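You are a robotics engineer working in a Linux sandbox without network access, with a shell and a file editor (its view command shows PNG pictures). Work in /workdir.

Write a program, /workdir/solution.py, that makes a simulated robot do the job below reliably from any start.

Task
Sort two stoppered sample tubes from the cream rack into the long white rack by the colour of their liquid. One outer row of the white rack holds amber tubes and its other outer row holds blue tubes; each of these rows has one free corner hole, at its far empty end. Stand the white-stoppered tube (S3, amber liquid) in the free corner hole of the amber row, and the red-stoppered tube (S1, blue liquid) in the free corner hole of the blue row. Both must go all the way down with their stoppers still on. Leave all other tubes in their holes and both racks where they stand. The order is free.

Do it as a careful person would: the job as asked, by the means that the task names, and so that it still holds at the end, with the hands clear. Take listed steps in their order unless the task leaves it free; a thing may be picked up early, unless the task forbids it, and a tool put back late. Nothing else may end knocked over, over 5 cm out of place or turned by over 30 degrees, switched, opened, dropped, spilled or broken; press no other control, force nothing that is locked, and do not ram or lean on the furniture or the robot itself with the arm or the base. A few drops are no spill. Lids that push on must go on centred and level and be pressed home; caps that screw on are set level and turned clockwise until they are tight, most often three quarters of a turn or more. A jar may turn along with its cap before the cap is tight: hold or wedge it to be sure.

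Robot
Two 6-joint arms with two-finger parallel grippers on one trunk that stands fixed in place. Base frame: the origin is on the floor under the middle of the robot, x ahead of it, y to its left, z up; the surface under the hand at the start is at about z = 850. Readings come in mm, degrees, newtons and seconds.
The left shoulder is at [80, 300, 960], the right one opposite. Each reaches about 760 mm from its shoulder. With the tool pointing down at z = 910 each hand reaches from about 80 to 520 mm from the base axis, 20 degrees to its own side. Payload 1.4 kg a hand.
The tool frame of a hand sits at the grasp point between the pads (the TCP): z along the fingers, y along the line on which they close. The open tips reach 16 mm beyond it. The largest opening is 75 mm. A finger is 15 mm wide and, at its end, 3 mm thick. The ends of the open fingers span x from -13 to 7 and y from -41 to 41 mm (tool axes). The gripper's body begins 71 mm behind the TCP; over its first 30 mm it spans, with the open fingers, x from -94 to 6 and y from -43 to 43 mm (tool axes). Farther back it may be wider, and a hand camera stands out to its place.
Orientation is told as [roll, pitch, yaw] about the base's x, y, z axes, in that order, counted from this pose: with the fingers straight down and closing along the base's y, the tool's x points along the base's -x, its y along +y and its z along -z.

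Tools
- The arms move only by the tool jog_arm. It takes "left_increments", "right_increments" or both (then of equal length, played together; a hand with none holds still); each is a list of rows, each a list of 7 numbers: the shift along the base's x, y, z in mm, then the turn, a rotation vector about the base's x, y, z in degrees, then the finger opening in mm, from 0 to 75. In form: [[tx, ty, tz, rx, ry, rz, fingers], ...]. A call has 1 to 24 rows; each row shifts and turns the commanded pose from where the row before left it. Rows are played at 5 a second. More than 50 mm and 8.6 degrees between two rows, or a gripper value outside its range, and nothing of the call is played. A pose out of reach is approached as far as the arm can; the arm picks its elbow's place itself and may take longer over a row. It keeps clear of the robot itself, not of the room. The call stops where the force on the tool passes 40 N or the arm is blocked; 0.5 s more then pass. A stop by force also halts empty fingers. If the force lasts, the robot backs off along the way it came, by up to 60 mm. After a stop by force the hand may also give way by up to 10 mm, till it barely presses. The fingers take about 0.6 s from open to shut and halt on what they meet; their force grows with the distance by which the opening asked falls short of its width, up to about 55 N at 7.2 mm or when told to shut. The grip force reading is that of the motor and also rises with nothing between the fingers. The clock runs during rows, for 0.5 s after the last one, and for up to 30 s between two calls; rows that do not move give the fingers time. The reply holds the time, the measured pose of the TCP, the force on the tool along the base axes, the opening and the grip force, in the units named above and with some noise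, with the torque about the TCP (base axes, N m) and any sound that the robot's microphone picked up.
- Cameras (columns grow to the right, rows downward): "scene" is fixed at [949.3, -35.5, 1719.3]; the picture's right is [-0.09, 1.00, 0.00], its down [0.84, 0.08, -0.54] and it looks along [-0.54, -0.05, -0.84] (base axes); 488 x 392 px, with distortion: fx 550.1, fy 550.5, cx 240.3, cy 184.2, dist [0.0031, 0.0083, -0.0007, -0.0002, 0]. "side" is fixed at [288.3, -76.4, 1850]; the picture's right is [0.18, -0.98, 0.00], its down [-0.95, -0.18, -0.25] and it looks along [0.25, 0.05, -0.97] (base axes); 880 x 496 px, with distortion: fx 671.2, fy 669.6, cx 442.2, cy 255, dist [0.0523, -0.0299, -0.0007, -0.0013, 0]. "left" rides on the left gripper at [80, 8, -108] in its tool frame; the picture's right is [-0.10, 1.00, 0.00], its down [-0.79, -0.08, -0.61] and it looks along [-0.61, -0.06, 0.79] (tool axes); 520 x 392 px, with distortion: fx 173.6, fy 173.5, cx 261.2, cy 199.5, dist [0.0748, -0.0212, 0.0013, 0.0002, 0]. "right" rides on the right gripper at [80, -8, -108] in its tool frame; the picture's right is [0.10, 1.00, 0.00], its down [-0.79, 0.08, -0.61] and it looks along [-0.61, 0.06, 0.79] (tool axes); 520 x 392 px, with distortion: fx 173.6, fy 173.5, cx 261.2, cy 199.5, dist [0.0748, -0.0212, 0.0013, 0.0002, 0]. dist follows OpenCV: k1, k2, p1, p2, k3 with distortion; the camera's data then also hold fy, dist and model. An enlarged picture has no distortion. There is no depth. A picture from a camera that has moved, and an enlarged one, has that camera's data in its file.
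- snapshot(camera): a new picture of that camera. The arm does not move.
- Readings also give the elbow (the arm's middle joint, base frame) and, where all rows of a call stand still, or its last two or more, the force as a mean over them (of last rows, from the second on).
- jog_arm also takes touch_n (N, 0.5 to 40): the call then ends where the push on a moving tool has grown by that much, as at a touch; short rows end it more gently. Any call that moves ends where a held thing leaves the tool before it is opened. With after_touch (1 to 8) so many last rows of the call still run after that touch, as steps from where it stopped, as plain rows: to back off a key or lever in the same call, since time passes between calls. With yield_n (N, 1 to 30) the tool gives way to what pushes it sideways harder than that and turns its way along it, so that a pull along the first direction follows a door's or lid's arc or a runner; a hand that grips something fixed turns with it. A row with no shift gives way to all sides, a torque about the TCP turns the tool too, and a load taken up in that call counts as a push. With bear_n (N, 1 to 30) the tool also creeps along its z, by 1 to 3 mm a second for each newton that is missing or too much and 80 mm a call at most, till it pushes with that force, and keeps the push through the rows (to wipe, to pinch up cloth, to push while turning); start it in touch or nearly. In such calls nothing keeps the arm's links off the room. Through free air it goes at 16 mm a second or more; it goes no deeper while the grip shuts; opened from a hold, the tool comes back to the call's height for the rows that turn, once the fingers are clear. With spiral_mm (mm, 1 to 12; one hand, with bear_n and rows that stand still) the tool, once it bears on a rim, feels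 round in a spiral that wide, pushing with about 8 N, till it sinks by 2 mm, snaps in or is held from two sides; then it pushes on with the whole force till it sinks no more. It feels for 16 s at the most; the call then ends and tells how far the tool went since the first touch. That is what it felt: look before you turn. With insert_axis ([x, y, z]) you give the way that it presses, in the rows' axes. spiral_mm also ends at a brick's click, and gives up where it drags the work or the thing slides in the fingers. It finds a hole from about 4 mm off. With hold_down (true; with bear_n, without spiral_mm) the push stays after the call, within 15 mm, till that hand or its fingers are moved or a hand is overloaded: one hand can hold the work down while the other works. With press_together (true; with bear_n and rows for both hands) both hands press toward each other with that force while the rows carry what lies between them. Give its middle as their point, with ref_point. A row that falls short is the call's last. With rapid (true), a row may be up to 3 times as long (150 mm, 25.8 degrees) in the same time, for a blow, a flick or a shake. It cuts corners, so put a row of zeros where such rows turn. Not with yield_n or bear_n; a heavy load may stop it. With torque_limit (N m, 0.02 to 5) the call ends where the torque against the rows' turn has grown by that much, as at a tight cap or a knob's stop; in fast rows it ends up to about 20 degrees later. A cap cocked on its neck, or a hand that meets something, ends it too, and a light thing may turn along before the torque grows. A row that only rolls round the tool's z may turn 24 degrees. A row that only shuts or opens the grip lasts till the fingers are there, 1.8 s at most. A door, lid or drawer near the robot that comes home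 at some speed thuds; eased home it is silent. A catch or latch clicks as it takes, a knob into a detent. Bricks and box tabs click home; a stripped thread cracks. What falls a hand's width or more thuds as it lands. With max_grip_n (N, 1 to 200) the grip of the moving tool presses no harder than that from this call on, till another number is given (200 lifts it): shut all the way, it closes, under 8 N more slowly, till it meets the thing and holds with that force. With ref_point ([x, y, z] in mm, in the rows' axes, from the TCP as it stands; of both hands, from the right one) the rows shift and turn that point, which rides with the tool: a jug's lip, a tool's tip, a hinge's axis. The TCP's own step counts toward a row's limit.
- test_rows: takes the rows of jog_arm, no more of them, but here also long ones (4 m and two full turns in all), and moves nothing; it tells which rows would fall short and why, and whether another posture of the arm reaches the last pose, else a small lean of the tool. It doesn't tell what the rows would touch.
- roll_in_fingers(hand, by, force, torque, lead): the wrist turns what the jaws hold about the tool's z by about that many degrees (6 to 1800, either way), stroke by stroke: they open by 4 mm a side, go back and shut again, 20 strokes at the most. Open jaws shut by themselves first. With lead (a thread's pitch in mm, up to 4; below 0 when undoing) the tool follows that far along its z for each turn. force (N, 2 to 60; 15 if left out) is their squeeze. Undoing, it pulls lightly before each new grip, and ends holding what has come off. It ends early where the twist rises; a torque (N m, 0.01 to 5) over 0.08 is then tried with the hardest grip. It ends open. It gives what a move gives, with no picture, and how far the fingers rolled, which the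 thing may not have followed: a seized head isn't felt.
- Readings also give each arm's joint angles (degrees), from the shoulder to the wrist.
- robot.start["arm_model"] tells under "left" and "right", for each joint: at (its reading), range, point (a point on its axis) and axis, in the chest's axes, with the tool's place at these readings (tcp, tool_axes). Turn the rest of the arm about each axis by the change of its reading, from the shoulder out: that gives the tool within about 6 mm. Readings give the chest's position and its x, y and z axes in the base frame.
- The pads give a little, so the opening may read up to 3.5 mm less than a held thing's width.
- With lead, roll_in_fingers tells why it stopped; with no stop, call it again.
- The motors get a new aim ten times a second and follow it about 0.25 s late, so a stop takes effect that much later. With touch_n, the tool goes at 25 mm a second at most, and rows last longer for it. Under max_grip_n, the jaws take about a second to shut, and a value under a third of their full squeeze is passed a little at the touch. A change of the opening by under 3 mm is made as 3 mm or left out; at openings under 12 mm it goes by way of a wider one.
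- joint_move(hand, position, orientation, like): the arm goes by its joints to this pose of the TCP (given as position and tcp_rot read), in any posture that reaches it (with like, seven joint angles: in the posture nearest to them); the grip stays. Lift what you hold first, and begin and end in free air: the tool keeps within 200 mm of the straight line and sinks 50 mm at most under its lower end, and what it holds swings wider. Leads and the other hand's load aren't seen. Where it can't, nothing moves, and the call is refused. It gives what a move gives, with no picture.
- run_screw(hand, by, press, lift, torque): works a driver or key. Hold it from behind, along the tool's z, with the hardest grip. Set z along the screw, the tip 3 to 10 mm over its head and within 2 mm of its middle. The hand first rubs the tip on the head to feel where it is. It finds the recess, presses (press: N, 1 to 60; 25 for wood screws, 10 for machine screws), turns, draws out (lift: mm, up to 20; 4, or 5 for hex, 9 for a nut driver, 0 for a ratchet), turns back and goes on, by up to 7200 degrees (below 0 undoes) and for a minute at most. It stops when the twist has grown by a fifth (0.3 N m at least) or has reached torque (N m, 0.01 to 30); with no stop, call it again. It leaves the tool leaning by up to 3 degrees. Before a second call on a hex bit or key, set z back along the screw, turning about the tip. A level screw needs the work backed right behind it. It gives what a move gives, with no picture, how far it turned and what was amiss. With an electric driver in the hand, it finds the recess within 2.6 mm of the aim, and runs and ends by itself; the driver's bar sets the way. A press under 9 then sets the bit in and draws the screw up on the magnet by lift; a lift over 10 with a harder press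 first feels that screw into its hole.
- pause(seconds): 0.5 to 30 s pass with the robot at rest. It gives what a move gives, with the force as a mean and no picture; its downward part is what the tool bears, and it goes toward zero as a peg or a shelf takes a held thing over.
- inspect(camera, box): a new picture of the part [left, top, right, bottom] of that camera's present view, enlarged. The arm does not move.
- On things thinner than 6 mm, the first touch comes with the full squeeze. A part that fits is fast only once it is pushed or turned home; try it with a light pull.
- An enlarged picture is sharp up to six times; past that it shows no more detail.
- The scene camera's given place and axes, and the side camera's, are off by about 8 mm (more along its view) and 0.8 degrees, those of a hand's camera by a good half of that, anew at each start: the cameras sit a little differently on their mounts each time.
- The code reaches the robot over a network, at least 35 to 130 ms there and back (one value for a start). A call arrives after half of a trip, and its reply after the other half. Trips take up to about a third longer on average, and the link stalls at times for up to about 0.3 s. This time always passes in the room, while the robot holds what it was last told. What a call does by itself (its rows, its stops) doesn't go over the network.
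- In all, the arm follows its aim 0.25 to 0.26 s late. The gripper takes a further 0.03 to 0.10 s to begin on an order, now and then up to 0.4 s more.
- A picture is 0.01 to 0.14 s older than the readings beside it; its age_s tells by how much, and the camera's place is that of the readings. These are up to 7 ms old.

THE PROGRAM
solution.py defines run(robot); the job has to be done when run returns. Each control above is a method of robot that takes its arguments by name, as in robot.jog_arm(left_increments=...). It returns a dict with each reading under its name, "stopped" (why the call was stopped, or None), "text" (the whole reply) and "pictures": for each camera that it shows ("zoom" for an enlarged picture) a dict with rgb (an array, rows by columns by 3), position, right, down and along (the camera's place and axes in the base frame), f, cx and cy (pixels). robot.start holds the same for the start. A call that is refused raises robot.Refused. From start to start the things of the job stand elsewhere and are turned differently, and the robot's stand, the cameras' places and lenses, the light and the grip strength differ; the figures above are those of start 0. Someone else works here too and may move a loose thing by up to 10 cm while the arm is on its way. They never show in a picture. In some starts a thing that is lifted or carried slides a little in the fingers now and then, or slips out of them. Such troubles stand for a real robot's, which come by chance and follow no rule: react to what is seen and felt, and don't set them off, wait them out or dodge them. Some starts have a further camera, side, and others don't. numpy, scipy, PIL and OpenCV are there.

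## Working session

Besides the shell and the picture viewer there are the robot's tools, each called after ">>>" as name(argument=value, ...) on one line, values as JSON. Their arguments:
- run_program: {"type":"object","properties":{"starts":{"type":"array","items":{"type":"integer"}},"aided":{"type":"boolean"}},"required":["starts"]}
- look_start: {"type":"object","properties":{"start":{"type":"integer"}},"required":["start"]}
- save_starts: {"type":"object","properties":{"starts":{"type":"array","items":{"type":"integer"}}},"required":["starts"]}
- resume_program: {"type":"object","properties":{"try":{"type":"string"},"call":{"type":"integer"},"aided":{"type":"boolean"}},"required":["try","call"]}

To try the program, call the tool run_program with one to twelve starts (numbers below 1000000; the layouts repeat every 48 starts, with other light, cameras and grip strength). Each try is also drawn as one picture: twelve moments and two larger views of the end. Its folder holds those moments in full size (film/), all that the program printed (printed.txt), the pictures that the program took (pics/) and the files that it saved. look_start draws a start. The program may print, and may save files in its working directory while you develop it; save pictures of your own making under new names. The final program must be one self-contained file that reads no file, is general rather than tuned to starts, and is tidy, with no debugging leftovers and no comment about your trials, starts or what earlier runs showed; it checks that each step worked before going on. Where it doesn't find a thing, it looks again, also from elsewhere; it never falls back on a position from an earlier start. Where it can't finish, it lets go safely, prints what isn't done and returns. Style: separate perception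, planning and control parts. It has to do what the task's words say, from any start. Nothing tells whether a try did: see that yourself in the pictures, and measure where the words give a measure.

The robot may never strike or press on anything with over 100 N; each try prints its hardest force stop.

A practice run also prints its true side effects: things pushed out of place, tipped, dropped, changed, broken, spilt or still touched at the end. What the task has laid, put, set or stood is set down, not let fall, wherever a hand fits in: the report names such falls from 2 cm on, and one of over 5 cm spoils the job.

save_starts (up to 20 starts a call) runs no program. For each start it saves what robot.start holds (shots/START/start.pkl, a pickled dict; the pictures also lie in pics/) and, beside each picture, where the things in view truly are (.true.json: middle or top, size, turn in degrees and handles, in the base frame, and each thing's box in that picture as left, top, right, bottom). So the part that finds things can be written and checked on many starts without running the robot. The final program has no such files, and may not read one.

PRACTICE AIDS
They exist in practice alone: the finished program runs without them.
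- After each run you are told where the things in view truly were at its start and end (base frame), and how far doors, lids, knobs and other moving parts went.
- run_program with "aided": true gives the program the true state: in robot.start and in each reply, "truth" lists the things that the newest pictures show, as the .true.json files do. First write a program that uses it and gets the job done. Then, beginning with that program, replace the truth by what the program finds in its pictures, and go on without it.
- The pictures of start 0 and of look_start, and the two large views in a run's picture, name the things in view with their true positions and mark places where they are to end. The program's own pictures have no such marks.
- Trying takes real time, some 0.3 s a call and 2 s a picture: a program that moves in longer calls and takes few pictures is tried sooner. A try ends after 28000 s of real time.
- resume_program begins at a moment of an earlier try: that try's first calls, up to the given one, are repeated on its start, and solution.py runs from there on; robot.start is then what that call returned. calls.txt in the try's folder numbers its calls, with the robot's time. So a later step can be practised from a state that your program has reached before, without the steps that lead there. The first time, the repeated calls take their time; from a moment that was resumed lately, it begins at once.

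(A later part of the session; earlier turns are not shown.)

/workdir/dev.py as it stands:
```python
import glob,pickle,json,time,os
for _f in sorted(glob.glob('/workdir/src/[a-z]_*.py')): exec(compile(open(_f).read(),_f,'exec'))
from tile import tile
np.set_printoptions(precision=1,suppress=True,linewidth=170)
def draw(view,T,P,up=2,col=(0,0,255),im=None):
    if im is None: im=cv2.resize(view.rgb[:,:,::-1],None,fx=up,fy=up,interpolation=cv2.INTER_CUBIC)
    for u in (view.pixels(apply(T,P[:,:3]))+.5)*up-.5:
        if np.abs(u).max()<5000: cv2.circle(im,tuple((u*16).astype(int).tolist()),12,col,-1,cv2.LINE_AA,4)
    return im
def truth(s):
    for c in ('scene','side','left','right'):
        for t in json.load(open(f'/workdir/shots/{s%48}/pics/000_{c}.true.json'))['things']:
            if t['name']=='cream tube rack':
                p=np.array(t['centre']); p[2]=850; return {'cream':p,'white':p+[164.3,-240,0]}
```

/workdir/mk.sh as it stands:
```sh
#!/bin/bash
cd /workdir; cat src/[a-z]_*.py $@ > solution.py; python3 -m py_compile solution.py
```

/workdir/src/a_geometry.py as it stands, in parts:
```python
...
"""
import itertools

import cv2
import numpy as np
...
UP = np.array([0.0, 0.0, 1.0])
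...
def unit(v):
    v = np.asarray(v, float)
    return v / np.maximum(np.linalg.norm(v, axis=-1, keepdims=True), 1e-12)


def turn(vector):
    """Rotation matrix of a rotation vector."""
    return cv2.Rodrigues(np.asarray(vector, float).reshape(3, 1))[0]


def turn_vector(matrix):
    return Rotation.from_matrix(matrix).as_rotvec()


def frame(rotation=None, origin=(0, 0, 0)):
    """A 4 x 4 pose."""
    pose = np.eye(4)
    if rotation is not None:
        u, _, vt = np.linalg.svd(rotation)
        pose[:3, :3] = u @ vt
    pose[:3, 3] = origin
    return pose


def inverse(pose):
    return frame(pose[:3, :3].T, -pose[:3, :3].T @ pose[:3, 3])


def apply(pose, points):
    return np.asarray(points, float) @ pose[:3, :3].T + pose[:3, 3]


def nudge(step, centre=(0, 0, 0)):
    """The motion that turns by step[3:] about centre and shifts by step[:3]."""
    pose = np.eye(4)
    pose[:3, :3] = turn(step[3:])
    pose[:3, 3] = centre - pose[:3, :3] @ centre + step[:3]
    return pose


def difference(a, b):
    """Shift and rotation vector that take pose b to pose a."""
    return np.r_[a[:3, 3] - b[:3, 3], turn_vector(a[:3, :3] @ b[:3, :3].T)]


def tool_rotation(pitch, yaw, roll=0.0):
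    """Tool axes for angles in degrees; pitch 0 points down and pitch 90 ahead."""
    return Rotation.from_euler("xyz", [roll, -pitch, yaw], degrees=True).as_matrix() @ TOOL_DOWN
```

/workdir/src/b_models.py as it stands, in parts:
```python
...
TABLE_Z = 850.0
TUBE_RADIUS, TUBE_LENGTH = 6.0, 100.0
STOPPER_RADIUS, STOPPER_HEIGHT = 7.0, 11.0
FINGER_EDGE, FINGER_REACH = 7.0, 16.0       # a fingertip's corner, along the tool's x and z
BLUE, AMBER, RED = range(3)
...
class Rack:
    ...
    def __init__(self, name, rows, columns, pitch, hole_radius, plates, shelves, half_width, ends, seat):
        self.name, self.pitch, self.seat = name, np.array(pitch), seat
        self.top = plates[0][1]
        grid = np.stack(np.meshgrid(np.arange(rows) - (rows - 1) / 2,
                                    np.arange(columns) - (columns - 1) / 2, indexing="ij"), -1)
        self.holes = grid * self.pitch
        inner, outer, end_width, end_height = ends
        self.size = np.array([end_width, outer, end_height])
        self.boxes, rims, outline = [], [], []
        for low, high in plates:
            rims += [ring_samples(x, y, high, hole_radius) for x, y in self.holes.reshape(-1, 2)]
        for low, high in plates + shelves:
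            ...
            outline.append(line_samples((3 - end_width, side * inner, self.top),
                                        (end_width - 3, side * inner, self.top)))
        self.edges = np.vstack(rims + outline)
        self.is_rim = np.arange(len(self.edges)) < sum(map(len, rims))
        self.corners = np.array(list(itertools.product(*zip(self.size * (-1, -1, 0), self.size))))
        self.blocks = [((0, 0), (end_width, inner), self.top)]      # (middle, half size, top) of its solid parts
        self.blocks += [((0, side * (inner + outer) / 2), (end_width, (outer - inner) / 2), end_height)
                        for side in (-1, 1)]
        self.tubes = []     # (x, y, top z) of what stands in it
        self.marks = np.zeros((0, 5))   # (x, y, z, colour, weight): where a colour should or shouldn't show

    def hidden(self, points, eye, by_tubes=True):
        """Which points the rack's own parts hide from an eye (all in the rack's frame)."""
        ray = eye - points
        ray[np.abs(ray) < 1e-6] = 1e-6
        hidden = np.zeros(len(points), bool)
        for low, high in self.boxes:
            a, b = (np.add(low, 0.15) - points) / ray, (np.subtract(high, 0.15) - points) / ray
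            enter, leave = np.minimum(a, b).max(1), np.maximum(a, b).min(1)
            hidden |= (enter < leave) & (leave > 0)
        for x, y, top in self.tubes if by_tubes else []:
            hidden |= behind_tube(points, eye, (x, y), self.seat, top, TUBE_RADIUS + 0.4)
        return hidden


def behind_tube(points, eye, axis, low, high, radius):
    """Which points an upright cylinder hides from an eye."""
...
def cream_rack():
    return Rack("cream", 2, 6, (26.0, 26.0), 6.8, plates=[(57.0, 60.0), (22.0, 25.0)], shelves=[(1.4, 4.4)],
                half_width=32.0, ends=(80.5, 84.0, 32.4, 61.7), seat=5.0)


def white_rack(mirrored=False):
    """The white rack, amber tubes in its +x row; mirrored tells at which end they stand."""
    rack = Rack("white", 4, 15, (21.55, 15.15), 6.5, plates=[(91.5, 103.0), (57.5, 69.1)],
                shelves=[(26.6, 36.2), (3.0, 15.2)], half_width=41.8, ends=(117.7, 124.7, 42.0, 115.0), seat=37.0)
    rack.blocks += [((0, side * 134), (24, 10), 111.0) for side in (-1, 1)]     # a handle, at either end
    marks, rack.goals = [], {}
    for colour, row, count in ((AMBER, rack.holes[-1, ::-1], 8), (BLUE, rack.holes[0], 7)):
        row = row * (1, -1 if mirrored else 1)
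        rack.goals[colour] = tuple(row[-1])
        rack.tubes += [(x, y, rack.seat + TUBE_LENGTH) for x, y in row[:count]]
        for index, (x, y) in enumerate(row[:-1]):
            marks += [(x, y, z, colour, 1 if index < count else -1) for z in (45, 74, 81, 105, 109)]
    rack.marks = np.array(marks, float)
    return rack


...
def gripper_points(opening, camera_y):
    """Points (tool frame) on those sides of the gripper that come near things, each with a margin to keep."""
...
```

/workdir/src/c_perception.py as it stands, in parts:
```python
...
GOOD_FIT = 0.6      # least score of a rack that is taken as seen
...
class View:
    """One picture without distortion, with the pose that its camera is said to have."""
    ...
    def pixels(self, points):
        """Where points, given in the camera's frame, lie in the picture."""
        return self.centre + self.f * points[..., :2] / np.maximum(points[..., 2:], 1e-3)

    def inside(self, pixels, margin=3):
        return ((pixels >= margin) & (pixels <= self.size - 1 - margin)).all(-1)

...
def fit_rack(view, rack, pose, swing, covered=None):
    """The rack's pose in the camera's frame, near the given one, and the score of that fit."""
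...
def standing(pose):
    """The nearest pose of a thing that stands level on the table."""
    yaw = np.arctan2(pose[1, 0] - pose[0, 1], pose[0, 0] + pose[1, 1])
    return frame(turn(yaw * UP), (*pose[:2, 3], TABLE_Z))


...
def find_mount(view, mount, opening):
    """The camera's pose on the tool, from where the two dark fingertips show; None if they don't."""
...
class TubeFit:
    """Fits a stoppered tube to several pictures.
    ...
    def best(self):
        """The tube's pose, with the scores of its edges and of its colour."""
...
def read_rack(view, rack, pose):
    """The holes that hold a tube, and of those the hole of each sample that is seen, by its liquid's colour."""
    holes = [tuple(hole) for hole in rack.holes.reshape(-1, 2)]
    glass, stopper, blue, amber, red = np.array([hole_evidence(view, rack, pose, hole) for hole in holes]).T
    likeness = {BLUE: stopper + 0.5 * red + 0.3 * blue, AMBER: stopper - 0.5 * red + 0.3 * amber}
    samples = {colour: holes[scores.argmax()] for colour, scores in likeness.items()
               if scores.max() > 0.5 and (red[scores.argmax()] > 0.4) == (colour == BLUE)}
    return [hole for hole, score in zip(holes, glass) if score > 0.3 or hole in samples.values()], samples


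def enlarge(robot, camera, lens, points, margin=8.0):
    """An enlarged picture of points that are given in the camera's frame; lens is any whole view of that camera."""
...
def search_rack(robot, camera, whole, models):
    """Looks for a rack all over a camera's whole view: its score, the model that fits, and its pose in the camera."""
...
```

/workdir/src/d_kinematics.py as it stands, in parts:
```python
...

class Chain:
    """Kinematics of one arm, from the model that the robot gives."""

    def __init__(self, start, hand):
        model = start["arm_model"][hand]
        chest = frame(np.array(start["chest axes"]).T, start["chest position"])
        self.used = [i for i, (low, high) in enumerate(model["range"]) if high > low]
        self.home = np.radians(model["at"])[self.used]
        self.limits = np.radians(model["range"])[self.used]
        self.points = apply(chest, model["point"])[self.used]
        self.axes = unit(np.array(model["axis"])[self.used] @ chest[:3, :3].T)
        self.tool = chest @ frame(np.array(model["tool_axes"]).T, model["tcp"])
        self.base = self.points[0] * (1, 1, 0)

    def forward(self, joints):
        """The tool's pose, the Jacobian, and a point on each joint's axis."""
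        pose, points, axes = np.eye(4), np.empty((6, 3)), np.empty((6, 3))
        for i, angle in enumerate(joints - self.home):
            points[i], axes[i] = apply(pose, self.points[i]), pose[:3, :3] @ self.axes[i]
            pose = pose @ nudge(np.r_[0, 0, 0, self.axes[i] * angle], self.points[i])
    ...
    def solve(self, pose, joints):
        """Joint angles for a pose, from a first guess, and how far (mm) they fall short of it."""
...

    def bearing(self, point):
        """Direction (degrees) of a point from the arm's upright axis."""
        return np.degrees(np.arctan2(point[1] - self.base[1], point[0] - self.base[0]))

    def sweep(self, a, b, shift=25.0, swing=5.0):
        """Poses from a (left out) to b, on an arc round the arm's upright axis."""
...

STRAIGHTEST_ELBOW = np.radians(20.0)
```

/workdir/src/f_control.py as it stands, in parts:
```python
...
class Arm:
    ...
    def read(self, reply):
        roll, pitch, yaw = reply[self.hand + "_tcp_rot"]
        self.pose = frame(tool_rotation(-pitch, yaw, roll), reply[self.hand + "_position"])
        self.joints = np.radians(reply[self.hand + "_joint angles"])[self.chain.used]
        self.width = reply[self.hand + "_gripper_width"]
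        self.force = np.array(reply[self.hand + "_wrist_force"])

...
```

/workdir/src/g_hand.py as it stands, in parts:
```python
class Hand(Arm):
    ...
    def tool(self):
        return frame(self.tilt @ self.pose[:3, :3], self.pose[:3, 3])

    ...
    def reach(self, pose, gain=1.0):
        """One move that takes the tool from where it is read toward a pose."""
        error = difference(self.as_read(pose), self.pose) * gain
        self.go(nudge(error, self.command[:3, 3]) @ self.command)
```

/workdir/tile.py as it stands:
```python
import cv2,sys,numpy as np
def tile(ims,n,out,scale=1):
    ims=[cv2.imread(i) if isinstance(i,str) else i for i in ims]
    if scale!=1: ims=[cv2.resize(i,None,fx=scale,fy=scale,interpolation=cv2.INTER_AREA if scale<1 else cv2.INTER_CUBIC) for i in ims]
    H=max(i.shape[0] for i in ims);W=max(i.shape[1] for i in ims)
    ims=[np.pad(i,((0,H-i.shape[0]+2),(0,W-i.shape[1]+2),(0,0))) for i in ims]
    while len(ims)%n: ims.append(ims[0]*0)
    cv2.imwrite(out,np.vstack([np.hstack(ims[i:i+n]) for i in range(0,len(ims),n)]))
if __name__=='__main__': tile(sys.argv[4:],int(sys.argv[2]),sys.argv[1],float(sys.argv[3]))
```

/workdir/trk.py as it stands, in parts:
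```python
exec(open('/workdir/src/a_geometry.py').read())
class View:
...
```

```bash
cd /workdir; python3 - <<'E'
s=open('src/b_models.py').read()
s=s.replace("self.tubes = []     # (x, y, top z) of what stands in it","self.tubes = {}     # hole: top of the tube that stands in it")
s=s.replace("for x, y, top in self.tubes if by_tubes else []:\n            hidden |= behind_tube(points, eye, (x, y),","for hole, top in self.tubes.items() if by_tubes else []:\n            hidden |= behind_tube(points, eye, hole,")
s=s.replace("rack.tubes += [(x, y, rack.seat + TUBE_LENGTH) for x, y in row[:count]]","rack.tubes.update({(x, y): rack.seat + TUBE_LENGTH for x, y in row[:count]})")
s=s.replace("        self.top = plates[0][1]\n","        self.top, self.guide = plates[0][1], plates[1][1]       # tops of the two plates with holes\n")
open('src/b_models.py','w').write(s)
s=open('src/c_perception.py').read()
s=s.replace("if score > 0.3 or hole","if score > 0.38 or hole")
open('src/c_perception.py','w').write(s)
s=open('src/d_kinematics.py').read()
s=s.replace('''        self.base = self.points[0] * (1, 1, 0)
''','''        self.base = self.points[0] * (1, 1, 0)
        shoulder, elbow, wrist, _, hand_joint = self.points[1:]
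        hub = hand_joint + self.axes[5] * ((self.points[4] - hand_joint) @ self.axes[5])
        self.hub = apply(inverse(self.tool), hub)       # where the last two axes meet
        self.link = np.linalg.norm(hub - wrist)
        self.span = np.linalg.norm(elbow - shoulder) + np.linalg.norm(wrist - elbow) - 3.5
''')
s=s.replace('''    def bearing(self''','''    def spare_reach(self, pose):
        """How much farther the wrist could be from the shoulder than it is in this pose."""
        hub = apply(pose, self.hub)
        outward = unit((hub - self.base) * (1, 1, 0))
        normal = np.cross(UP, outward)
        wrist = hub - self.link * unit(pose[:3, 2] - normal * (pose[:3, 2] @ normal))
        offset = self.points[1] - self.base
        return self.span - np.linalg.norm(wrist - self.base - np.hypot(*offset[:2]) * outward - offset[2] * UP)

    def within_reach(self, pose, spare=8.0):
        """The pose, drawn toward the arm's upright axis as far as that is needed."""
        inward = unit((self.base - pose[:3, 3]) * (1, 1, 0))
        for _ in range(6):
            pose = frame(None, inward * max(spare - self.spare_reach(pose), 0)) @ pose
        return pose

    def can_take(self, pose):
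        """Whether the joints' ranges allow this pose, or the nearest one in reach."""
        guess = np.r_[np.radians(self.bearing(pose[:3, 3])), self.home[1:3], 0.0, self.home[4:]]
        return self.solve(self.within_reach(pose), guess)[1] < 1.0

    def bearing(self''')
s=s.replace('''

STRAIGHTEST_ELBOW = np.radians(20.0)
''','')
s=s.replace('''class Chain:''','''STRAIGHTEST_ELBOW = np.radians(20.0)
GRIP_POINT = np.array([FINGER_EDGE, 0.0, 13.5])     # where a held tube crosses the fingers' lower edge
PICK_OPENING, RELEASE_OPENING = 30.0, 26.0
TRAVEL_Z = TABLE_Z + 265.0      # a hand at this height carries a tube over everything in the racks


class Chain:''')
open('src/d_kinematics.py','w').write(s)
s=open('src/a_geometry.py').read()
s=s.replace('''def frame(rotation''','''def turn_onto(a, b):
    """The smallest rotation that takes direction a to direction b."""
    axis = np.cross(a, b)
    return turn(unit(axis) * np.arctan2(np.linalg.norm(axis), np.dot(a, b)))


def frame(rotation''')
s=s.replace("import itertools\n","import itertools\nfrom collections import namedtuple\n")
open('src/a_geometry.py','w').write(s)
E
cat > src/e_planner.py <<'E'


Slot = namedtuple("Slot", "rack hole")
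Plan = namedtuple("Plan", "cost hand pitch pick_turn place_turn")


def slot_point(places, slot, height):
    """The point on a hole's axis at this height over the table."""
    return apply(places[slot.rack], (*slot.hole, height))


def grip_height(pitch):
    """How far over a tube's bottom the fingers take it, so that they hold the glass and not the stopper."""
    return TUBE_LENGTH - 1.5 - 24.0 / np.sin(np.radians(pitch))


def grip_pose(chain, bottom, pitch, aside):
    """The tool's pose at an upright tube; aside (degrees) turns it out of the arm's plane."""
    rotation = tool_rotation(pitch, chain.bearing(bottom) + aside)
    return frame(rotation, bottom + grip_height(pitch) * UP - rotation @ GRIP_POINT)


def carry_pose(chain, bottom, held, aside):
    """The tool's pose that holds a tube upright with its bottom there; held is the tube's pose on the tool."""
    pitch = np.degrees(np.arctan2(-held[0, 2], -held[2, 2]))
    rotation = tool_rotation(pitch, chain.bearing(bottom) + aside)
    rotation = turn_onto(rotation @ held[:3, 2], UP) @ rotation
    return frame(rotation, bottom - rotation @ held[:3, 3])


def look_pose(chain, point, distance, dip):
    """A pose from which the hand's camera looks down at a point; dip is in degrees."""
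    yaw = chain.bearing(point)
    sight = tool_rotation(90 - dip, yaw)[:, 2]
    rotation = tool_rotation(78 - dip, yaw)
    return chain.within_reach(frame(rotation, point - distance * sight - rotation @ (80, 0, -108)), 15.0)


def clearance(pose, shape, places, own):
    """The room (mm) that is left round the gripper beyond its margins; own is the slot that it works at."""
    def gap(sideways, upward):
        return np.where((sideways > 0) & (upward > 0), np.hypot(sideways, upward), np.maximum(sideways, upward))

    gaps = []
    for rack, place in places.items():
        points = apply(inverse(place) @ pose, shape[:, :3])
        gaps.append(points[:, 2] - 4.0)
        for middle, half, top in rack.blocks:
            gaps.append(gap((np.abs(points[:, :2] - middle) - half).max(1), points[:, 2] - top) - 3.0)
        for hole, top in rack.tubes.items():
            if (rack, hole) != own:
                gaps.append(gap(np.hypot(*(points[:, :2] - hole).T) - STOPPER_RADIUS, points[:, 2] - top) - 6.0)
    return (np.min(gaps, 0) - shape[:, 3]).min()


def release_height(chain, camera_y, places, slot, held, aside):
    """How near to its seat a tube can be lowered before the gripper would touch something."""
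    shape = gripper_points(RELEASE_OPENING, camera_y)
    seated = carry_pose(chain, slot_point(places, slot, slot.rack.seat), held, aside)
    height = 0.0
    while height < 60 and (room := clearance(frame(None, height * UP) @ seated, shape, places, slot)) < -0.2:
        height += max(-room, 1.0)
    return height


def plan_transfer(hand, places, source, target):
    """The best way for this hand to take a tube from one slot to another, or None."""
    def strain(pose):
        spare = chain.spare_reach(pose)
        return 0.02 * max(30 - spare, 0) ** 2 + (np.inf if spare < -15 else 0)

    def best_turn(cost_and_pose):
        options = sorted((*cost_and_pose(aside), aside) for aside in range(-24, 25, 8))
        return next(((cost, aside) for cost, _, pose, aside in options if cost < np.inf and chain.can_take(pose)),
                    (np.inf, 0))

    def picking(aside):
        pose = grip_pose(chain, slot_point(places, source, source.rack.seat), pitch, aside)
        room = clearance(pose, shape, places, source)
        cost = strain(frame(None, 55 * UP) @ pose) + 0.3 * max(5 - room, 0) ** 2 + (np.inf if room < -5 else 0)
        return cost + 0.01 * aside ** 2, aside, pose

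    def placing(aside):
        pose = carry_pose(chain, slot_point(places, target, target.rack.top + 8), held, aside)
        height = release_height(chain, hand.camera_y, places, target, held, aside) if strain(pose) < np.inf else np.inf
        return strain(pose) + height + 0.3 * max(height - 16, 0) ** 2 + 0.01 * aside ** 2, aside, pose

    chain, shape, plans = hand.chain, gripper_points(PICK_OPENING, hand.camera_y), []
    for pitch in range(46, 100, 4):
        bottom = slot_point(places, source, source.rack.seat)
        held = inverse(grip_pose(chain, bottom, pitch, 0)) @ frame(None, bottom)
        pick_cost, pick_turn = best_turn(picking)
        if pick_cost < np.inf:
            place_cost, place_turn = best_turn(placing)
            plans.append(Plan(pick_cost + place_cost + 0.025 * (pitch - 52) ** 2, hand, pitch, pick_turn, place_turn))
    return min((plan for plan in plans if plan.cost < np.inf), key=lambda plan: plan.cost, default=None)
E
cat > t12.py <<'E'
from dev import *
import types
cream,white=cream_rack(),white_rack()
cream.tubes={(-13.,65.):116,(-13.,13.):116,(-13.,-65.):105,(13.,39.):105,(13.,-13.):105}
st=pickle.load(open('shots/0/start.pkl','rb'))
H=[types.SimpleNamespace(chain=Chain(st,h),camera_y=y,hand=h) for h,y in (('left',8),('right',-8))]
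for s in (13,9,4,8,11,2,36,30,32,7,26,0,17,12,29,39,35,1,31,5,37,27):
    tr=truth(s); places={r:frame(None,tr[r.name]) for r in (cream,white)}; o=f'{s:2d}'; t=time.time()
    for col,hole in ((BLUE,(-13.,65.)),(AMBER,(-13.,13.))):
        for h in H:
            src,tg=Slot(cream,hole),Slot(white,white.goals[col]); p=plan_transfer(h,places,src,tg)
            if p:
                b=slot_point(places,src,5); g=grip_pose(h.chain,b,p.pitch,p.pick_turn); held=inverse(g)@frame(None,b)
                r=release_height(h.chain,h.camera_y,places,tg,held,p.place_turn); sp=h.chain.spare_reach(carry_pose(h.chain,slot_point(places,tg,111),held,p.place_turn))
                o+=f' | {h.hand[0]} c{p.cost:3.0f} p{p.pitch} {p.pick_turn:3d} {p.place_turn:3d} r{r:2.0f} room{clearance(g,gripper_points(30,h.camera_y),places,src):3.0f} sp{sp:3.0f}'
            else: o+=' | '+' '*39
    print(o,round(time.time()-t,1))
E
python3 t12.py
```

```text
13 | l c 14 p54   0  -8 r14 room  7 sp101 | r c 54 p78 -24   0 r 8 room -4 sp149 | l c 28 p70   0   0 r17 room  5 sp 19 | r c 18 p58 -16   0 r12 room  2 sp102 1.7
 9 | l c 14 p54   0   0 r14 room  8 sp 71 | r c 41 p74 -24   0 r 8 room -2 sp148 | l c 61 p78   0   0 r21 room  4 sp  4 | r c 17 p62 -16   0 r11 room  3 sp114 1.6
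 4 | l c 18 p66   0 -24 r 8 room 12 sp 29 | r c 23 p62 -24   0 r11 room  2 sp 90 |                                         | r c 15 p62  -8   0 r11 room  3 sp 76 1.5
 8 | l c 14 p54   0   0 r14 room  8 sp 33 | r c 30 p70 -24   0 r 9 room  0 sp 92 |                                         | r c 16 p62  -8   0 r11 room  2 sp 70 1.6
11 | l c 14 p54   0  -8 r14 room  6 sp 54 | r c 37 p74 -24   0 r 8 room -1 sp 79 | l c 68 p78   0   8 r22 room  4 sp  0 | r c 17 p62 -16   0 r11 room  3 sp 59 1.8
 2 | l c 14 p54   0   0 r14 room  5 sp 65 | r c 42 p78 -24   0 r 8 room -1 sp 75 | l c 46 p74   0  -8 r19 room  7 sp  5 | r c 18 p62 -16   0 r11 room  3 sp 52 1.7
36 | l c 14 p58   0   8 r12 room  5 sp 88 | r c 60 p78 -24   0 r 8 room -2 sp 59 | l c 35 p74   0   0 r19 room  8 sp 22 | r c 24 p66 -16 -16 r10 room  3 sp 52 1.5
30 | l c 13 p58   0   0 r12 room  4 sp103 |                                         | l c 18 p66   0   8 r10 room  6 sp 20 | r c 48 p78 -16  24 r 6 room  2 sp 64 1.3
32 | l c 14 p58   0   0 r12 room  4 sp106 |                                         | l c 16 p66   0   8 r10 room  5 sp 28 | r c 71 p78 -16  24 r 6 room  1 sp 56 1.3
 7 | l c 14 p58  -8   0 r12 room  4 sp111 |                                         | l c 14 p62   0   0 r11 room  4 sp 31 |                                         1.3
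26 | l c 14 p58  -8   0 r12 room  4 sp112 |                                         | l c 14 p62   0   0 r11 room  4 sp 42 |                                         1.3
 0 | l c 22 p70   0 -24 r 7 room 12 sp 23 | r c 21 p62 -24   0 r11 room  2 sp 40 |                                         | r c 15 p62  -8   0 r11 room  3 sp 32 1.5
17 | l c 27 p74   0 -24 r 7 room 13 sp 21 | r c 20 p62 -24   0 r11 room  3 sp 29 |                                         | r c 16 p66  -8   0 r10 room  4 sp 34 1.3
12 | l c 14 p58   0   8 r12 room  6 sp 43 | r c 57 p78 -24   0 r 8 room  1 sp 36 |                                         | r c 27 p70 -16   0 r15 room  4 sp 40 1.3
29 | l c 19 p66   0  16 r10 room  8 sp 20 | r c 41 p78 -24   0 r 8 room  4 sp 26 |                                         | r c 30 p70  -8  -8 r13 room  4 sp 11 1.2
39 | l c 20 p70   0  16 r 9 room  9 sp 28 | r c 46 p78 -16   0 r 8 room -1 sp 19 |                                         | r c 33 p74  -8  -8 r17 room  4 sp 17 1.1
35 | l c 90 p78   0  16 r24 room  4 sp -7 | r c 25 p74 -16   0 r 8 room  4 sp 22 |                                         | r c 40 p74   0   0 r17 room  4 sp  6 0.9
 1 | l c 23 p74   0  16 r 8 room 10 sp 25 | r c 69 p78 -16   0 r 8 room -0 sp  2 |                                         | r c 49 p74  -8  -8 r17 room  5 sp -1 1.0
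31 | l c 20 p70   0   8 r 9 room  8 sp 18 |                                         |                                         | r c100 p78  -8   0 r21 room  4 sp-10 0.9
 5 |                                         | r c 49 p78 -16   0 r 8 room  4 sp -3 |                                         |                                         0.6
37 | l c 51 p78   0  16 r 8 room  4 sp -5 |                                         |                                         |                                         0.7
27 | l c 56 p78   0  16 r 8 room  4 sp -8 |                                         |                                         |                                         0.6
```

```bash
cd /workdir; cat > src/f_control.py <<'E'


# ----------------------------------------------------------------------------- control

GRIP_FORCE = 8.0
GLASS_WIDTHS = (9.0, 12.2)      # what the opening reads when the pads are on a tube's glass


class Trouble(Exception):
    """A step didn't work out."""


class Arm:
    """Drives one arm. Its poses are as the motors read them."""

    def __init__(self, robot, side):
        self.robot, self.side = robot, side
        self.chain = Chain(robot.start, side)
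        self.read(robot.start)
        self.command, self.opening = self.pose, 75.0

    def read(self, reply):
        roll, pitch, yaw = reply[self.side + "_tcp_rot"]
        self.pose = frame(tool_rotation(-pitch, yaw, roll), reply[self.side + "_position"])
        self.width = reply[self.side + "_gripper_width"]

    def play(self, commands, **options):
        """Commands these poses one after the other and reads where the arm got to."""
        steps = [difference(b, a) for a, b in zip([self.command, *commands], commands)]
        rows = [[*map(float, step[:3]), *map(float, np.degrees(step[3:])), float(self.opening)] for step in steps]
        for first in range(0, len(rows), 24):
            reply = self.robot.jog_arm(**{self.side + "_increments": rows[first:first + 24]}, **options)
            self.read(reply)
            if reply["stopped"]:
                self.command = self.pose
                raise Trouble(f"the {self.side} arm was stopped: {reply['stopped']}")
        self.command = commands[-1]

    def go(self, *poses, pace=25.0):
        """Commands a path through these poses, in rows of at most pace mm."""
        self.play([step for a, b in zip([self.command, *poses], poses) for step in self.chain.sweep(a, b, pace)])

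    def set_opening(self, opening):
        self.opening = opening
        self.play([self.command] * 2)

    def grip(self):
        self.opening = 0.0
        self.play([self.command] * 7, max_grip_n=GRIP_FORCE)

    def holding(self):
        return self.opening == 0 and self.width > GLASS_WIDTHS[0]
E
cat > src/g_hand.py <<'E'


class Hand(Arm):
    """An arm that steers by its camera.

    The motors read a pose that is some way off, so each hand keeps its own places for the racks,
    and the tilt that sets the racks upright in its pictures.
    """

    def __init__(self, robot, side):
        super().__init__(robot, side)
        self.lens = View(robot.start["pictures"][side])
        self.mount = inverse(self.pose) @ self.lens.pose
        self.camera_y = self.mount[1, 3]
        self.tilt = np.eye(3)
        self.places = {}
        self.held = None        # pose on the tool of the tube in the fingers

    def tool(self):
        return frame(self.tilt @ self.pose[:3, :3], self.pose[:3, 3])

    def camera(self):
        return self.tool() @ self.mount

    def zoom(self, points, margin=8.0):
        return enlarge(self.robot, self.side, self.lens, points, margin)

    def snapshot(self):
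        return View(self.robot.snapshot(camera=self.side)["pictures"][self.side])

    def calibrate(self):
        """Finds where the camera sits on the tool; the fingers have to be open before something light."""
        tips = [[FINGER_EDGE, side * 42, z] for side in (-1, 1) for z in (-25, FINGER_REACH + 8)]
        mount = find_mount(self.zoom(apply(inverse(self.mount), tips)), self.mount, self.width)
        if mount is not None:
            self.mount = mount
        return mount is not None

    def note(self, rack, seen):
        """Takes in that the rack has this pose in the camera's frame."""
        place = self.pose @ self.mount @ seen
        self.tilt = turn_onto(place[:3, 2], UP)
        place = nudge(np.r_[0, 0, 0, turn_vector(self.tilt)], self.pose[:3, 3]) @ place
        shift = frame(None, place[:3, 3] - self.places[rack][:3, 3])
        self.places = {other: place if other is rack else shift @ pose for other, pose in self.places.items()}

    def locate(self, rack, wide=False):
        """Finds a rack near where it is expected; returns the picture and the rack's pose in it."""
        expected = inverse(self.camera()) @ self.places[rack]
        for swing in (0.2,) if wide else (0.0, 0.12):
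            pose = fit_rack(self.snapshot(), rack, expected, swing)[0] if swing else expected
            points = apply(pose, rack.edges[:, :3])
            points = points[self.lens.inside(self.lens.pixels(points), -20)]
            if len(points) < 60:
                continue
            view = self.zoom(points)
            pose, score = fit_rack(view, rack, pose, 0.02 if swing else 0.04)
            if score > GOOD_FIT:
                self.note(rack, pose)
                return view, pose
        raise Trouble(f"the {self.side} camera doesn't see the {rack.name} rack where it should be")

    def measure_tube(self, colour):
        """Finds how the tube lies in the fingers, from a whole view of it and then from its two ends."""
        for parts, spread in ((((-25, 125),), (2.0, 1.0, 6.0, 0.03, 0.08)),
                              (((75, 118), (-14, 30)), (1.5, 0.5, 0.7, 0.005, 0.025))):
            in_camera = inverse(self.mount) @ self.held
            sights = [(self.zoom(apply(in_camera, np.outer(part, UP)), 4.0), self.mount) for part in parts]
            axis = self.held[:3, 2]
            across = unit(np.cross((0, 1, 0), axis))
            pivot = frame(np.c_[across, np.cross(axis, across), axis], apply(self.held, 80 * UP))
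            held, edges, liquid = TubeFit(sights, colour, self.held, pivot, (*spread, 0.001)).best()
            if edges < 0.45 or liquid < 0.1:
                raise Trouble("the tube doesn't show between the fingers")
            self.held = held

    def travel(self, pose):
        """Goes to a pose by way of a height at which nothing is in the way."""
        pose = frame(self.tilt.T @ pose[:3, :3], pose[:3, 3])
        ends = [frame(end[:3, :3], (*end[:2, 3], max(end[2, 3], TRAVEL_Z))) for end in (self.command, pose)]
        self.go(*map(self.chain.within_reach, ends), self.chain.within_reach(pose, 0.0))

    def steer(self, shift, spin=(0, 0, 0), about=None):
        """Moves the command by a shift, and by a turn about a point (the TCP if none is given)."""
        lever = np.zeros(3) if about is None else about - self.pose[:3, 3]
        self.go(nudge(np.r_[shift, spin], self.command[:3, 3] + lever) @ self.command, pace=15.0)

    def approach(self, pose):
        """Moves by what lies between the tool, as it was last seen, and a pose."""
        error = difference(self.chain.within_reach(pose, -3.0), self.tool())
        self.steer(error[:3], error[3:] * (np.abs(error[3:]).max() > 0.008))
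E
cat > src/h_job.py <<'E'


def pick(hand, plan, slot, colour):
    """Takes a tube by its glass, just under the stopper, and draws it out of its rack."""
    def goal(height):
        bottom = slot_point(hand.places, slot, slot.rack.seat + height)
        return grip_pose(hand.chain, bottom, plan.pitch, plan.pick_turn)

    def settle(height, sideways, upward, gain):
        for _ in range(8):
            error = difference(goal(height), hand.tool())[:3]
            if np.hypot(*error[:2]) < sideways and abs(error[2]) < upward:
                return
            hand.steer(gain * error)
            hand.locate(slot.rack)
        if np.linalg.norm(error) > 2 * np.hypot(sideways, upward):
            raise Trouble("the hand doesn't come to rest at the tube")

    hand.opening = 44.0
    hand.go(hand.chain.within_reach(frame(None, 20 * UP) @ goal(58), 0.0))
    hand.approach(goal(58))
    hand.locate(slot.rack)
    hand.approach(goal(52))
    hand.locate(slot.rack)
    settle(50, 3.0, 8.0, 0.9)
    hand.opening = PICK_OPENING
    for height in (34, 18, 7):
        hand.approach(goal(height))
        hand.locate(slot.rack)
    for lower in (0, 3):
        settle(-lower, 1.6, 1.8, 0.75)
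        hand.grip()
        if GLASS_WIDTHS[0] < hand.width < GLASS_WIDTHS[1]:
            break
        hand.set_opening(PICK_OPENING)
        hand.locate(slot.rack)
    else:
        raise Trouble("the fingers don't close on the glass")
    hand.locate(slot.rack)
    gripped = hand.tool()
    hand.held = inverse(gripped) @ frame(None, slot_point(hand.places, slot, slot.rack.seat))
    depth = slot.rack.top - slot.rack.seat
    for height in (0.35 * depth, 0.75 * depth, depth + 20):
        hand.steer(gripped[:3, 3] + height * UP - hand.pose[:3, 3])


def align(hand, plan, slot, colour):
    """Brings the held tube upright, its bottom just over a hole."""
    def goal(height):
        return carry_pose(hand.chain, slot_point(hand.places, slot, slot.rack.top + height), hand.held, plan.place_turn)

    hand.approach(goal(24))
    hand.locate(slot.rack)
    hand.measure_tube(colour)
    for _ in range(3):
        hand.approach(goal(16))
        hand.locate(slot.rack)
        if np.linalg.norm((hand.tool() @ hand.held)[:2, 2]) < 0.014:
            break
    for step in range(12):
        error = slot_point(hand.places, slot, slot.rack.top + 7) - apply(hand.tool(), hand.held[:3, 3])
        if np.hypot(*error[:2]) < 0.7 + 0.08 * step and -5 < error[2] < 4:
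            return
        hand.steer(error * (0.7, 0.7, 0.7 if abs(error[2]) > 3.5 else 0))
        hand.locate(slot.rack)
    raise Trouble("the tube doesn't come to rest over its hole")


def lower(hand, plan, slot):
    """Lowers an aligned tube into its hole as far as the hand fits; False if it sticks on the way."""
    rack = slot.rack
    end = rack.seat + release_height(hand.chain, hand.camera_y, hand.places, slot, hand.held, plan.place_turn)

    def tube():
        return inverse(hand.places[rack]) @ hand.tool() @ hand.held

    lag = 0.0
    for _ in range(40):
        height = tube()[2, 3]
        if height < end + 2.0:
            return True
        if lag > 8.0:
            return height < rack.guide - 10
        entering = any(-6 < height - plate < 10 for plate in (rack.top, rack.guide))
        drop = min(4.0 if entering else 8.0, 0.7 * (height - end))
        guided = apply(tube(), np.clip(1.5 * (rack.top - height), 0, 70) * UP)
        sideways = hand.places[rack][:3, :2] @ (slot.hole - guided[:2])
        hand.steer(0.5 * sideways * (np.linalg.norm(sideways) > 0.4) - drop * UP)
        hand.locate(rack)
        sunk = height - tube()[2, 3]
        lag = max(lag + drop - sunk - 0.7, 0.0) if height - sunk < rack.top + 1.5 else 0.0
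    return False


def place(hand, plan, slot, colour):
    """Stands the held tube in a slot and backs away."""
    hand.travel(look_pose(hand.chain, slot_point(hand.places, slot, slot.rack.top), 250.0, 40.0))
    hand.locate(slot.rack, wide=True)
    hand.measure_tube(colour)
    hand.go(hand.chain.within_reach(
        carry_pose(hand.chain, slot_point(hand.places, slot, slot.rack.top + 58), hand.held, plan.place_turn), 0.0))
    hand.locate(slot.rack)
    for _ in range(4):
        align(hand, plan, slot, colour)
        if lower(hand, plan, slot):
            break
        back_out(hand, slot)
    else:
        raise Trouble("the tube sticks in its hole")
    hand.set_opening(RELEASE_OPENING)
    hand.held = None
    hand.steer(35 * UP - 20 * hand.tool()[:3, 2])


def back_out(hand, slot):
    """Draws the held tube up till it is clear of its hole."""
    for _ in range(8):
        error = slot_point(hand.places, slot, slot.rack.top + 16) - apply(hand.tool(), hand.held[:3, 3])
        if error[2] < 6:
            return
        hand.steer((*(0.5 * error[:2]), min(error[2], 22)))
        hand.locate(slot.rack)


# ----------------------------------------------------------------------------- the job

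NAMES = {BLUE: "S1 (blue, red stopper)", AMBER: "S3 (amber, white stopper)"}


class Job:
    def __init__(self, robot):
        self.robot = robot
        self.hands = [Hand(robot, side) for side in ("left", "right")]
        self.cream, self.white = cream_rack(), None
        self.slots = {}     # where each sample is known to stand

    def park(self, hand):
        yaw = 40.0 if hand.side == "left" else -10.0
        hand.travel(frame(tool_rotation(65, yaw), hand.chain.base + turn(np.radians(yaw) * UP) @ (420, 0, TRAVEL_Z + 10)))

    def get_ready(self):
        for hand in self.hands:
            hand.go(frame(None, 90 * UP) @ hand.command)
            for pitch, yaw in ((80, 0), (92, 0), (80, 15), (80, -15), (65, 0)):
                hand.go(frame(tool_rotation(pitch, yaw), hand.chain.base + (470, 0, TRAVEL_Z + 10)))
                if hand.calibrate():
                    break
            self.park(hand)

    def survey(self):
        """Finds both racks with the fixed cameras."""
        whites = [self.white] if self.white else [white_rack(), white_rack(mirrored=True)]
        places = {}
        for models in ([self.cream], whites):
            for camera in [name for name in ("side", "scene") if name in self.robot.start["pictures"]]:
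                whole = View(self.robot.snapshot(camera=camera)["pictures"][camera])
                score, rack, pose = search_rack(self.robot, camera, whole, models)
                if score > GOOD_FIT:
                    places[rack] = standing(whole.pose @ pose)
                    break
            else:
                raise Trouble(f"the {models[0].name} rack isn't seen")
        self.white = list(places)[1]
        for hand in self.hands:
            hand.places = dict(places)

    def find_samples(self):
        middle = Slot(self.cream, (0, 0))
        hand = min(self.hands, key=lambda hand: np.linalg.norm(hand.places[self.cream][:3, 3] - hand.chain.base))
        hand.travel(look_pose(hand.chain, slot_point(hand.places, middle, 60), 250.0, 35.0))
        view, pose = hand.locate(self.cream, wide=True)
        tubes, samples = read_rack(view, self.cream, pose)
        self.cream.tubes = {hole: self.cream.seat + TUBE_LENGTH + STOPPER_HEIGHT * (hole in samples.values())
                            for hole in tubes}
        self.slots = {colour: Slot(self.cream, hole) for colour, hole in samples.items()}

    def transfer(self, colour):
        source, target = self.slots[colour], Slot(self.white, self.white.goals[colour])
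        plans = [plan_transfer(hand, hand.places, source, target) for hand in self.hands]
        plan = min(filter(None, plans), key=lambda plan: plan.cost, default=None)
        if plan is None:
            raise Trouble("neither hand reaches both holes")
        hand = plan.hand
        for other in self.hands:
            if other is not hand:
                self.park(other)
        hand.travel(look_pose(hand.chain, slot_point(hand.places, source, source.rack.top), 250.0, 35.0))
        hand.locate(source.rack, wide=True)
        plan = plan_transfer(hand, hand.places, source, target) or plan
        pick(hand, plan, source, colour)
        del source.rack.tubes[source.hole]
        place(hand, plan, target, colour)
        target.rack.tubes[target.hole] = target.rack.seat + TUBE_LENGTH + STOPPER_HEIGHT

    def run(self):
        self.get_ready()
        self.survey()
        self.find_samples()
        for colour in (BLUE, AMBER):
            self.transfer(colour)
        for hand in self.hands:
            self.park(hand)


def run(robot):
    Job(robot).run()
E
cat > dbg.py <<'E'


# ---- development logging
import pickle,time,traceback,functools
np.set_printoptions(precision=1,suppress=True,linewidth=200)
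LOG=open('log.txt','w'); T0=time.time(); DATA=[]; CALLS=[0]; LAST={}
def log(*a): print(f'[{CALLS[0]}]',*a,file=LOG,flush=True)
def wrap(owner,name,after):
    old=getattr(owner,name) if isinstance(owner,type) else globals()[name]
    @functools.wraps(old)
    def new(*a,**k):
        r=old(*a,**k); after(r,*a,**k); return r
    setattr(owner,name,new) if isinstance(owner,type) else globals().__setitem__(name,new)
def announce(name):
    old=globals()[name]
    def new(*a,**k):
        log('>>',name); CUR['slot']=next((x for x in a if isinstance(x,Slot)),None); r=old(*a,**k); log('<<',name,r); return r
    globals()[name]=new
CUR={'slot':None}
for n in ('pick','align','lower','back_out','place'): announce(n)
wrap(None,'fit_rack',lambda r,*a,**k:LAST.setdefault('s',[]).append(round(float(r[1]),2)))
def state(h):
    s=CUR['slot']; o=''
    if s:
        if h.held is None:
            T=h.tool(); e=apply(T,GRIP_POINT)-slot_point(h.places,s,s.rack.seat); o=f'grip pt {turn(-np.radians(h.chain.bearing(T[:3,3]))*UP)@e} pitch {np.degrees(np.arccos(-T[2,2])):.1f}'
        else:
            T=inverse(h.places[s.rack])@h.tool()@h.held; o=f'tip {T[:3,3]-np.r_[s.hole,s.rack.top]} lean {np.degrees(T[:2,2])}'
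    return o+f' lead {difference(h.command,h.pose)[:3]} w {h.width} spare {h.chain.spare_reach(h.command):.0f}'
wrap(Hand,'locate',lambda r,h,rack,wide=False:log(h.side[0],rack.name,LAST.pop('s',None),state(h),(f'place {h.places[rack][:3,3]} tilt {np.degrees(turn_vector(h.tilt))}' if wide else '')))
wrap(TubeFit,'best',lambda r,f:log('  tube',round(r[1],2),round(r[2],2),'moved tip',apply(inverse(f.pivot)@r[0],0*UP)-apply(inverse(f.pivot)@f.start,0*UP),'top',apply(inverse(f.pivot)@r[0],100*UP)-apply(inverse(f.pivot)@f.start,100*UP)))
wrap(Hand,'calibrate',lambda r,h:log('mount',h.side,r,h.mount[:3,3]))
wrap(Arm,'grip',lambda r,h:log('grip',h.width))
wrap(None,'search_rack',lambda r,robot,cam,whole,models:log('search',cam,models[0].name,LAST.pop('s',None),None if r[1] is None else ((whole.pose@r[2])[:3,3],np.degrees(turn_vector((whole.pose@r[2])[:3,:3])))))
wrap(None,'read_rack',lambda r,*a:log('contents',np.array(r[0]).tolist(),{k:np.array(v).tolist() for k,v in r[1].items()}))
wrap(None,'plan_transfer',lambda r,h,*a:log('plan',h.side,r and (round(r.cost),*r[2:])))
wrap(Trouble,'__init__',lambda r,s,*a:log('TROUBLE',*a,LAST.pop('s',None)))
class Proxy:
    def __init__(s,robot): s._r=robot; s.start=robot.start; s.Refused=robot.Refused
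    def __getattr__(s,n):
        def call(**k):
            CALLS[0]+=1; r=getattr(s._r,n)(**k)
            if r.get('stopped'): log('STOPPED',r['stopped'])
            for line in r['text'].splitlines():
                if any(w in line for w in ('sound','thud','click','heard','short')): log('TEXT',line[:200])
            return r
        return call
_run=run
def run(robot):
    try: _run(Proxy(robot))
    except Exception: log(traceback.format_exc()); print(traceback.format_exc()[-300:])
    log('real',round(time.time()-T0))
E
./mk.sh dbg.py
```

```text
(no output)
```

>>> run_program(starts=[9])

```text
start 9: the program ran to its end; ended at 50 s after 42 calls; force stops 0; side effects: none; picture: runs/013_start9/film.png
truly, at the start (base frame, mm): sample tube middle [383.0, 154.0, 905.0], turned -90.0 degrees; white rack back row hole 15 top [592.0, -206.0, 887.0], turned -90.0 degrees; sample tube middle [383.0, 206.0, 905.0], turned -90.0 degrees; white rack front row hole 1 top [526.0, 6.0, 887.0], turned -90.0 degrees; tube stopper middle [383.0, 206.0, 957.0], turned -90.0 degrees; glass test tube middle [408.0, 179.0, 905.0], turned -90.0 degrees; cream tube rack middle [396.0, 140.0, 881.0], turned -90.0 degrees; tube stopper middle [383.0, 154.0, 957.0], turned -90.0 degrees; glass test tube middle [528.0, -206.0, 937.0], turned -90.0 degrees; glass test tube middle [408.0, 128.0, 905.0], turned -90.0 degrees; glass test tube middle [528.0, -191.0, 937.0], turned -90.0 degrees; glass test tube middle [528.0, -176.0, 937.0], turned -90.0 degrees; glass test tube middle [528.0, -161.0, 937.0], turned -90.0 degrees; glass test tube middle [527.0, -145.0, 937.0], turned -90.0 degrees; glass test tube middle [527.0, -130.0, 937.0], turned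 -90.0 degrees; blank tube middle [383.0, 76.0, 905.0], turned -90.0 degrees
truly, at the end (base frame, mm): sample tube middle [383.0, 154.0, 905.0], turned -90.0 degrees; white rack back row hole 15 top [592.0, -206.0, 887.0], turned -90.0 degrees; sample tube middle [383.0, 205.0, 905.0], turned -90.0 degrees; white rack front row hole 1 top [526.0, 6.0, 887.0], turned -90.0 degrees; tube stopper middle [383.0, 205.0, 957.0], turned -90.0 degrees; glass test tube middle [408.0, 179.0, 905.0], turned -90.0 degrees; tube stopper middle [383.0, 154.0, 957.0], turned -90.0 degrees; cream tube rack middle [396.0, 140.0, 881.0], turned -90.0 degrees; glass test tube middle [408.0, 128.0, 905.0], turned -90.0 degrees; blank tube middle [383.0, 76.0, 905.0], turned -90.0 degrees; glass test tube middle [528.0, -206.0, 937.0], turned -90.0 degrees; glass test tube middle [528.0, -191.0, 937.0], turned -90.0 degrees; glass test tube middle [528.0, -176.0, 937.0], turned -90.0 degrees; glass test tube middle [528.0, -161.0, 937.0], turned -90.0 degrees; glass test tube middle [592.0, 7.0, 937.0], turned -90.0 degrees; glass test tube middle [527.0, -145.0, 937.0], turned -90.0 degrees
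truly, parts that move: vortex mixer speed dial turns from 0 (shut) to 140 (open) degrees: 0 at the start, 0 to 0 on the way, 0 at the end; vortex mixer mode dial turns from 0 (shut) to 100 (open) degrees: 50 at the start, 50 to 50 on the way, 50 at the end; vortex mixer cup slides from 0 (shut) to 3 (open) mm: -0 at the start, -0 to -0 on the way, -0 at the end
,None); r=old(*a,**k); log('<<',name,r); return r
                                                                                   ~~~^^^^^^^^
  File "solution.py", line 977, in pick
    raise Trouble("the fingers don't close on the glass")
<run_path>.Trouble: the fingers don't close on the glass
```

```bash
cd /workdir; cat runs/013*/log.txt | cut -c1-190
```

```text
[3] mount left True [  86.8    8.8 -112.7]
[7] mount right True [  82.3   -6.3 -106.7]
[10] search side cream [0.87] (array([400.1, 137.8, 855. ]), array([-0.4,  0.2,  0.2]))
[12] search side white [0.93, 0.77, 0.59, 0.71] (array([ 563.1, -101.5,  858.5]), array([-0.5, -0.1,  0.3]))
[15] l cream [0.81, 0.85]  lead [ 0.2  0.5 -0.8] w 74.9 spare 199 place [395.  138.6 854.8] tilt [1. 1. 0.]
[15] contents [[-13.0, 13.0], [-13.0, 65.0], [13.0, -13.0], [13.0, 39.0]] {0: [-13.0, 65.0], 1: [-13.0, 13.0]}
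[15] plan left (13, 58, 0, 0)
[15] plan right (39, 74, -24, 0)
[19] l cream [0.84, 0.87]  lead [ 0.4 -0.4 -2.2] w 74.9 spare 217 place [395.9 139.9 854. ] tilt [0.7 1.1 0. ]
[19] plan left (13, 58, 0, 0)
[19] >> pick
[22] l cream [0.87] grip pt [  0.5   1.5 127.7] pitch 57.6 lead [ 1.5  0.3 -4.7] w 43.9 spare 278 
[24] l cream [0.86] grip pt [ -0.6   1.4 120.5] pitch 57.5 lead [ 1.6 -1.  -2.9] w 43.9 spare 283 
[26] l cream [0.88] grip pt [  1.6   1.1 104.4] pitch 57.7 lead [ 0.2 -0.3 -2.8] w 29.9 spare 296 
[28] l cream [0.87] grip pt [-0.4 -0.2 87.7] pitch 57.7 lead [ 1.   0.1 -2.6] w 29.9 spare 310 
[30] l cream [0.85] grip pt [-0.  -0.2 77.3] pitch 57.7 lead [ 1.   0.1 -2.8] w 29.9 spare 318 
[32] l cream [0.85] grip pt [ 0.3 -0.1 72.1] pitch 57.7 lead [ 0.8  0.3 -2.8] w 29.9 spare 322 
[34] l cream [0.85] grip pt [-0.7 -0.1 69.3] pitch 57.6 lead [ 1.1 -0.1 -1.5] w 29.9 spare 324 
[35] grip 12.5
[37] l cream [0.85] grip pt [-0.6 -0.1 69. ] pitch 57.5 lead [ 1.1 -0.2 -1.2] w 29.6 spare 324 
[39] l cream [0.85] grip pt [-0.2 -0.1 68.7] pitch 57.7 lead [ 1.  -0.8 -2.1] w 29.6 spare 325 
[40] grip 12.5
[42] l cream [0.84] grip pt [ 0.2  0.2 68.1] pitch 57.8 lead [ 0.5 -0.5 -1.7] w 30.4 spare 325 
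[42] TROUBLE the fingers don't close on the glass None
[42] Traceback (most recent call last):
  File "solution.py", line 1195, in run
    try: _run(Proxy(robot))
         ~~~~^^^^^^^^^^^^^^
  File "solution.py", line 1145, in run
    Job(robot).run()
    ~~~~~~~~~~~~~~^^
  File "solution.py", line 1139, in run
    self.transfer(colour)
    ~~~~~~~~~~~~~^^^^^^^^
  File "solution.py", line 1129, in transfer
    pick(hand, plan, source, colour)
    ~~~~^^^^^^^^^^^^^^^^^^^^^^^^^^^^
  File "solution.py", line 1162, in new
    log('>>',name); CUR['slot']=next((x for x in a if isinstance(x,Slot)),None); r=old(*a,**k); log('<<',name,r); return r
                                                                                   ~~~^^^^^^^^
  File "solution.py", line 977, in pick
    raise Trouble("the fingers don't close on the glass")
<run_path>.Trouble: the fingers don't close on the glass

[42] real 61
```

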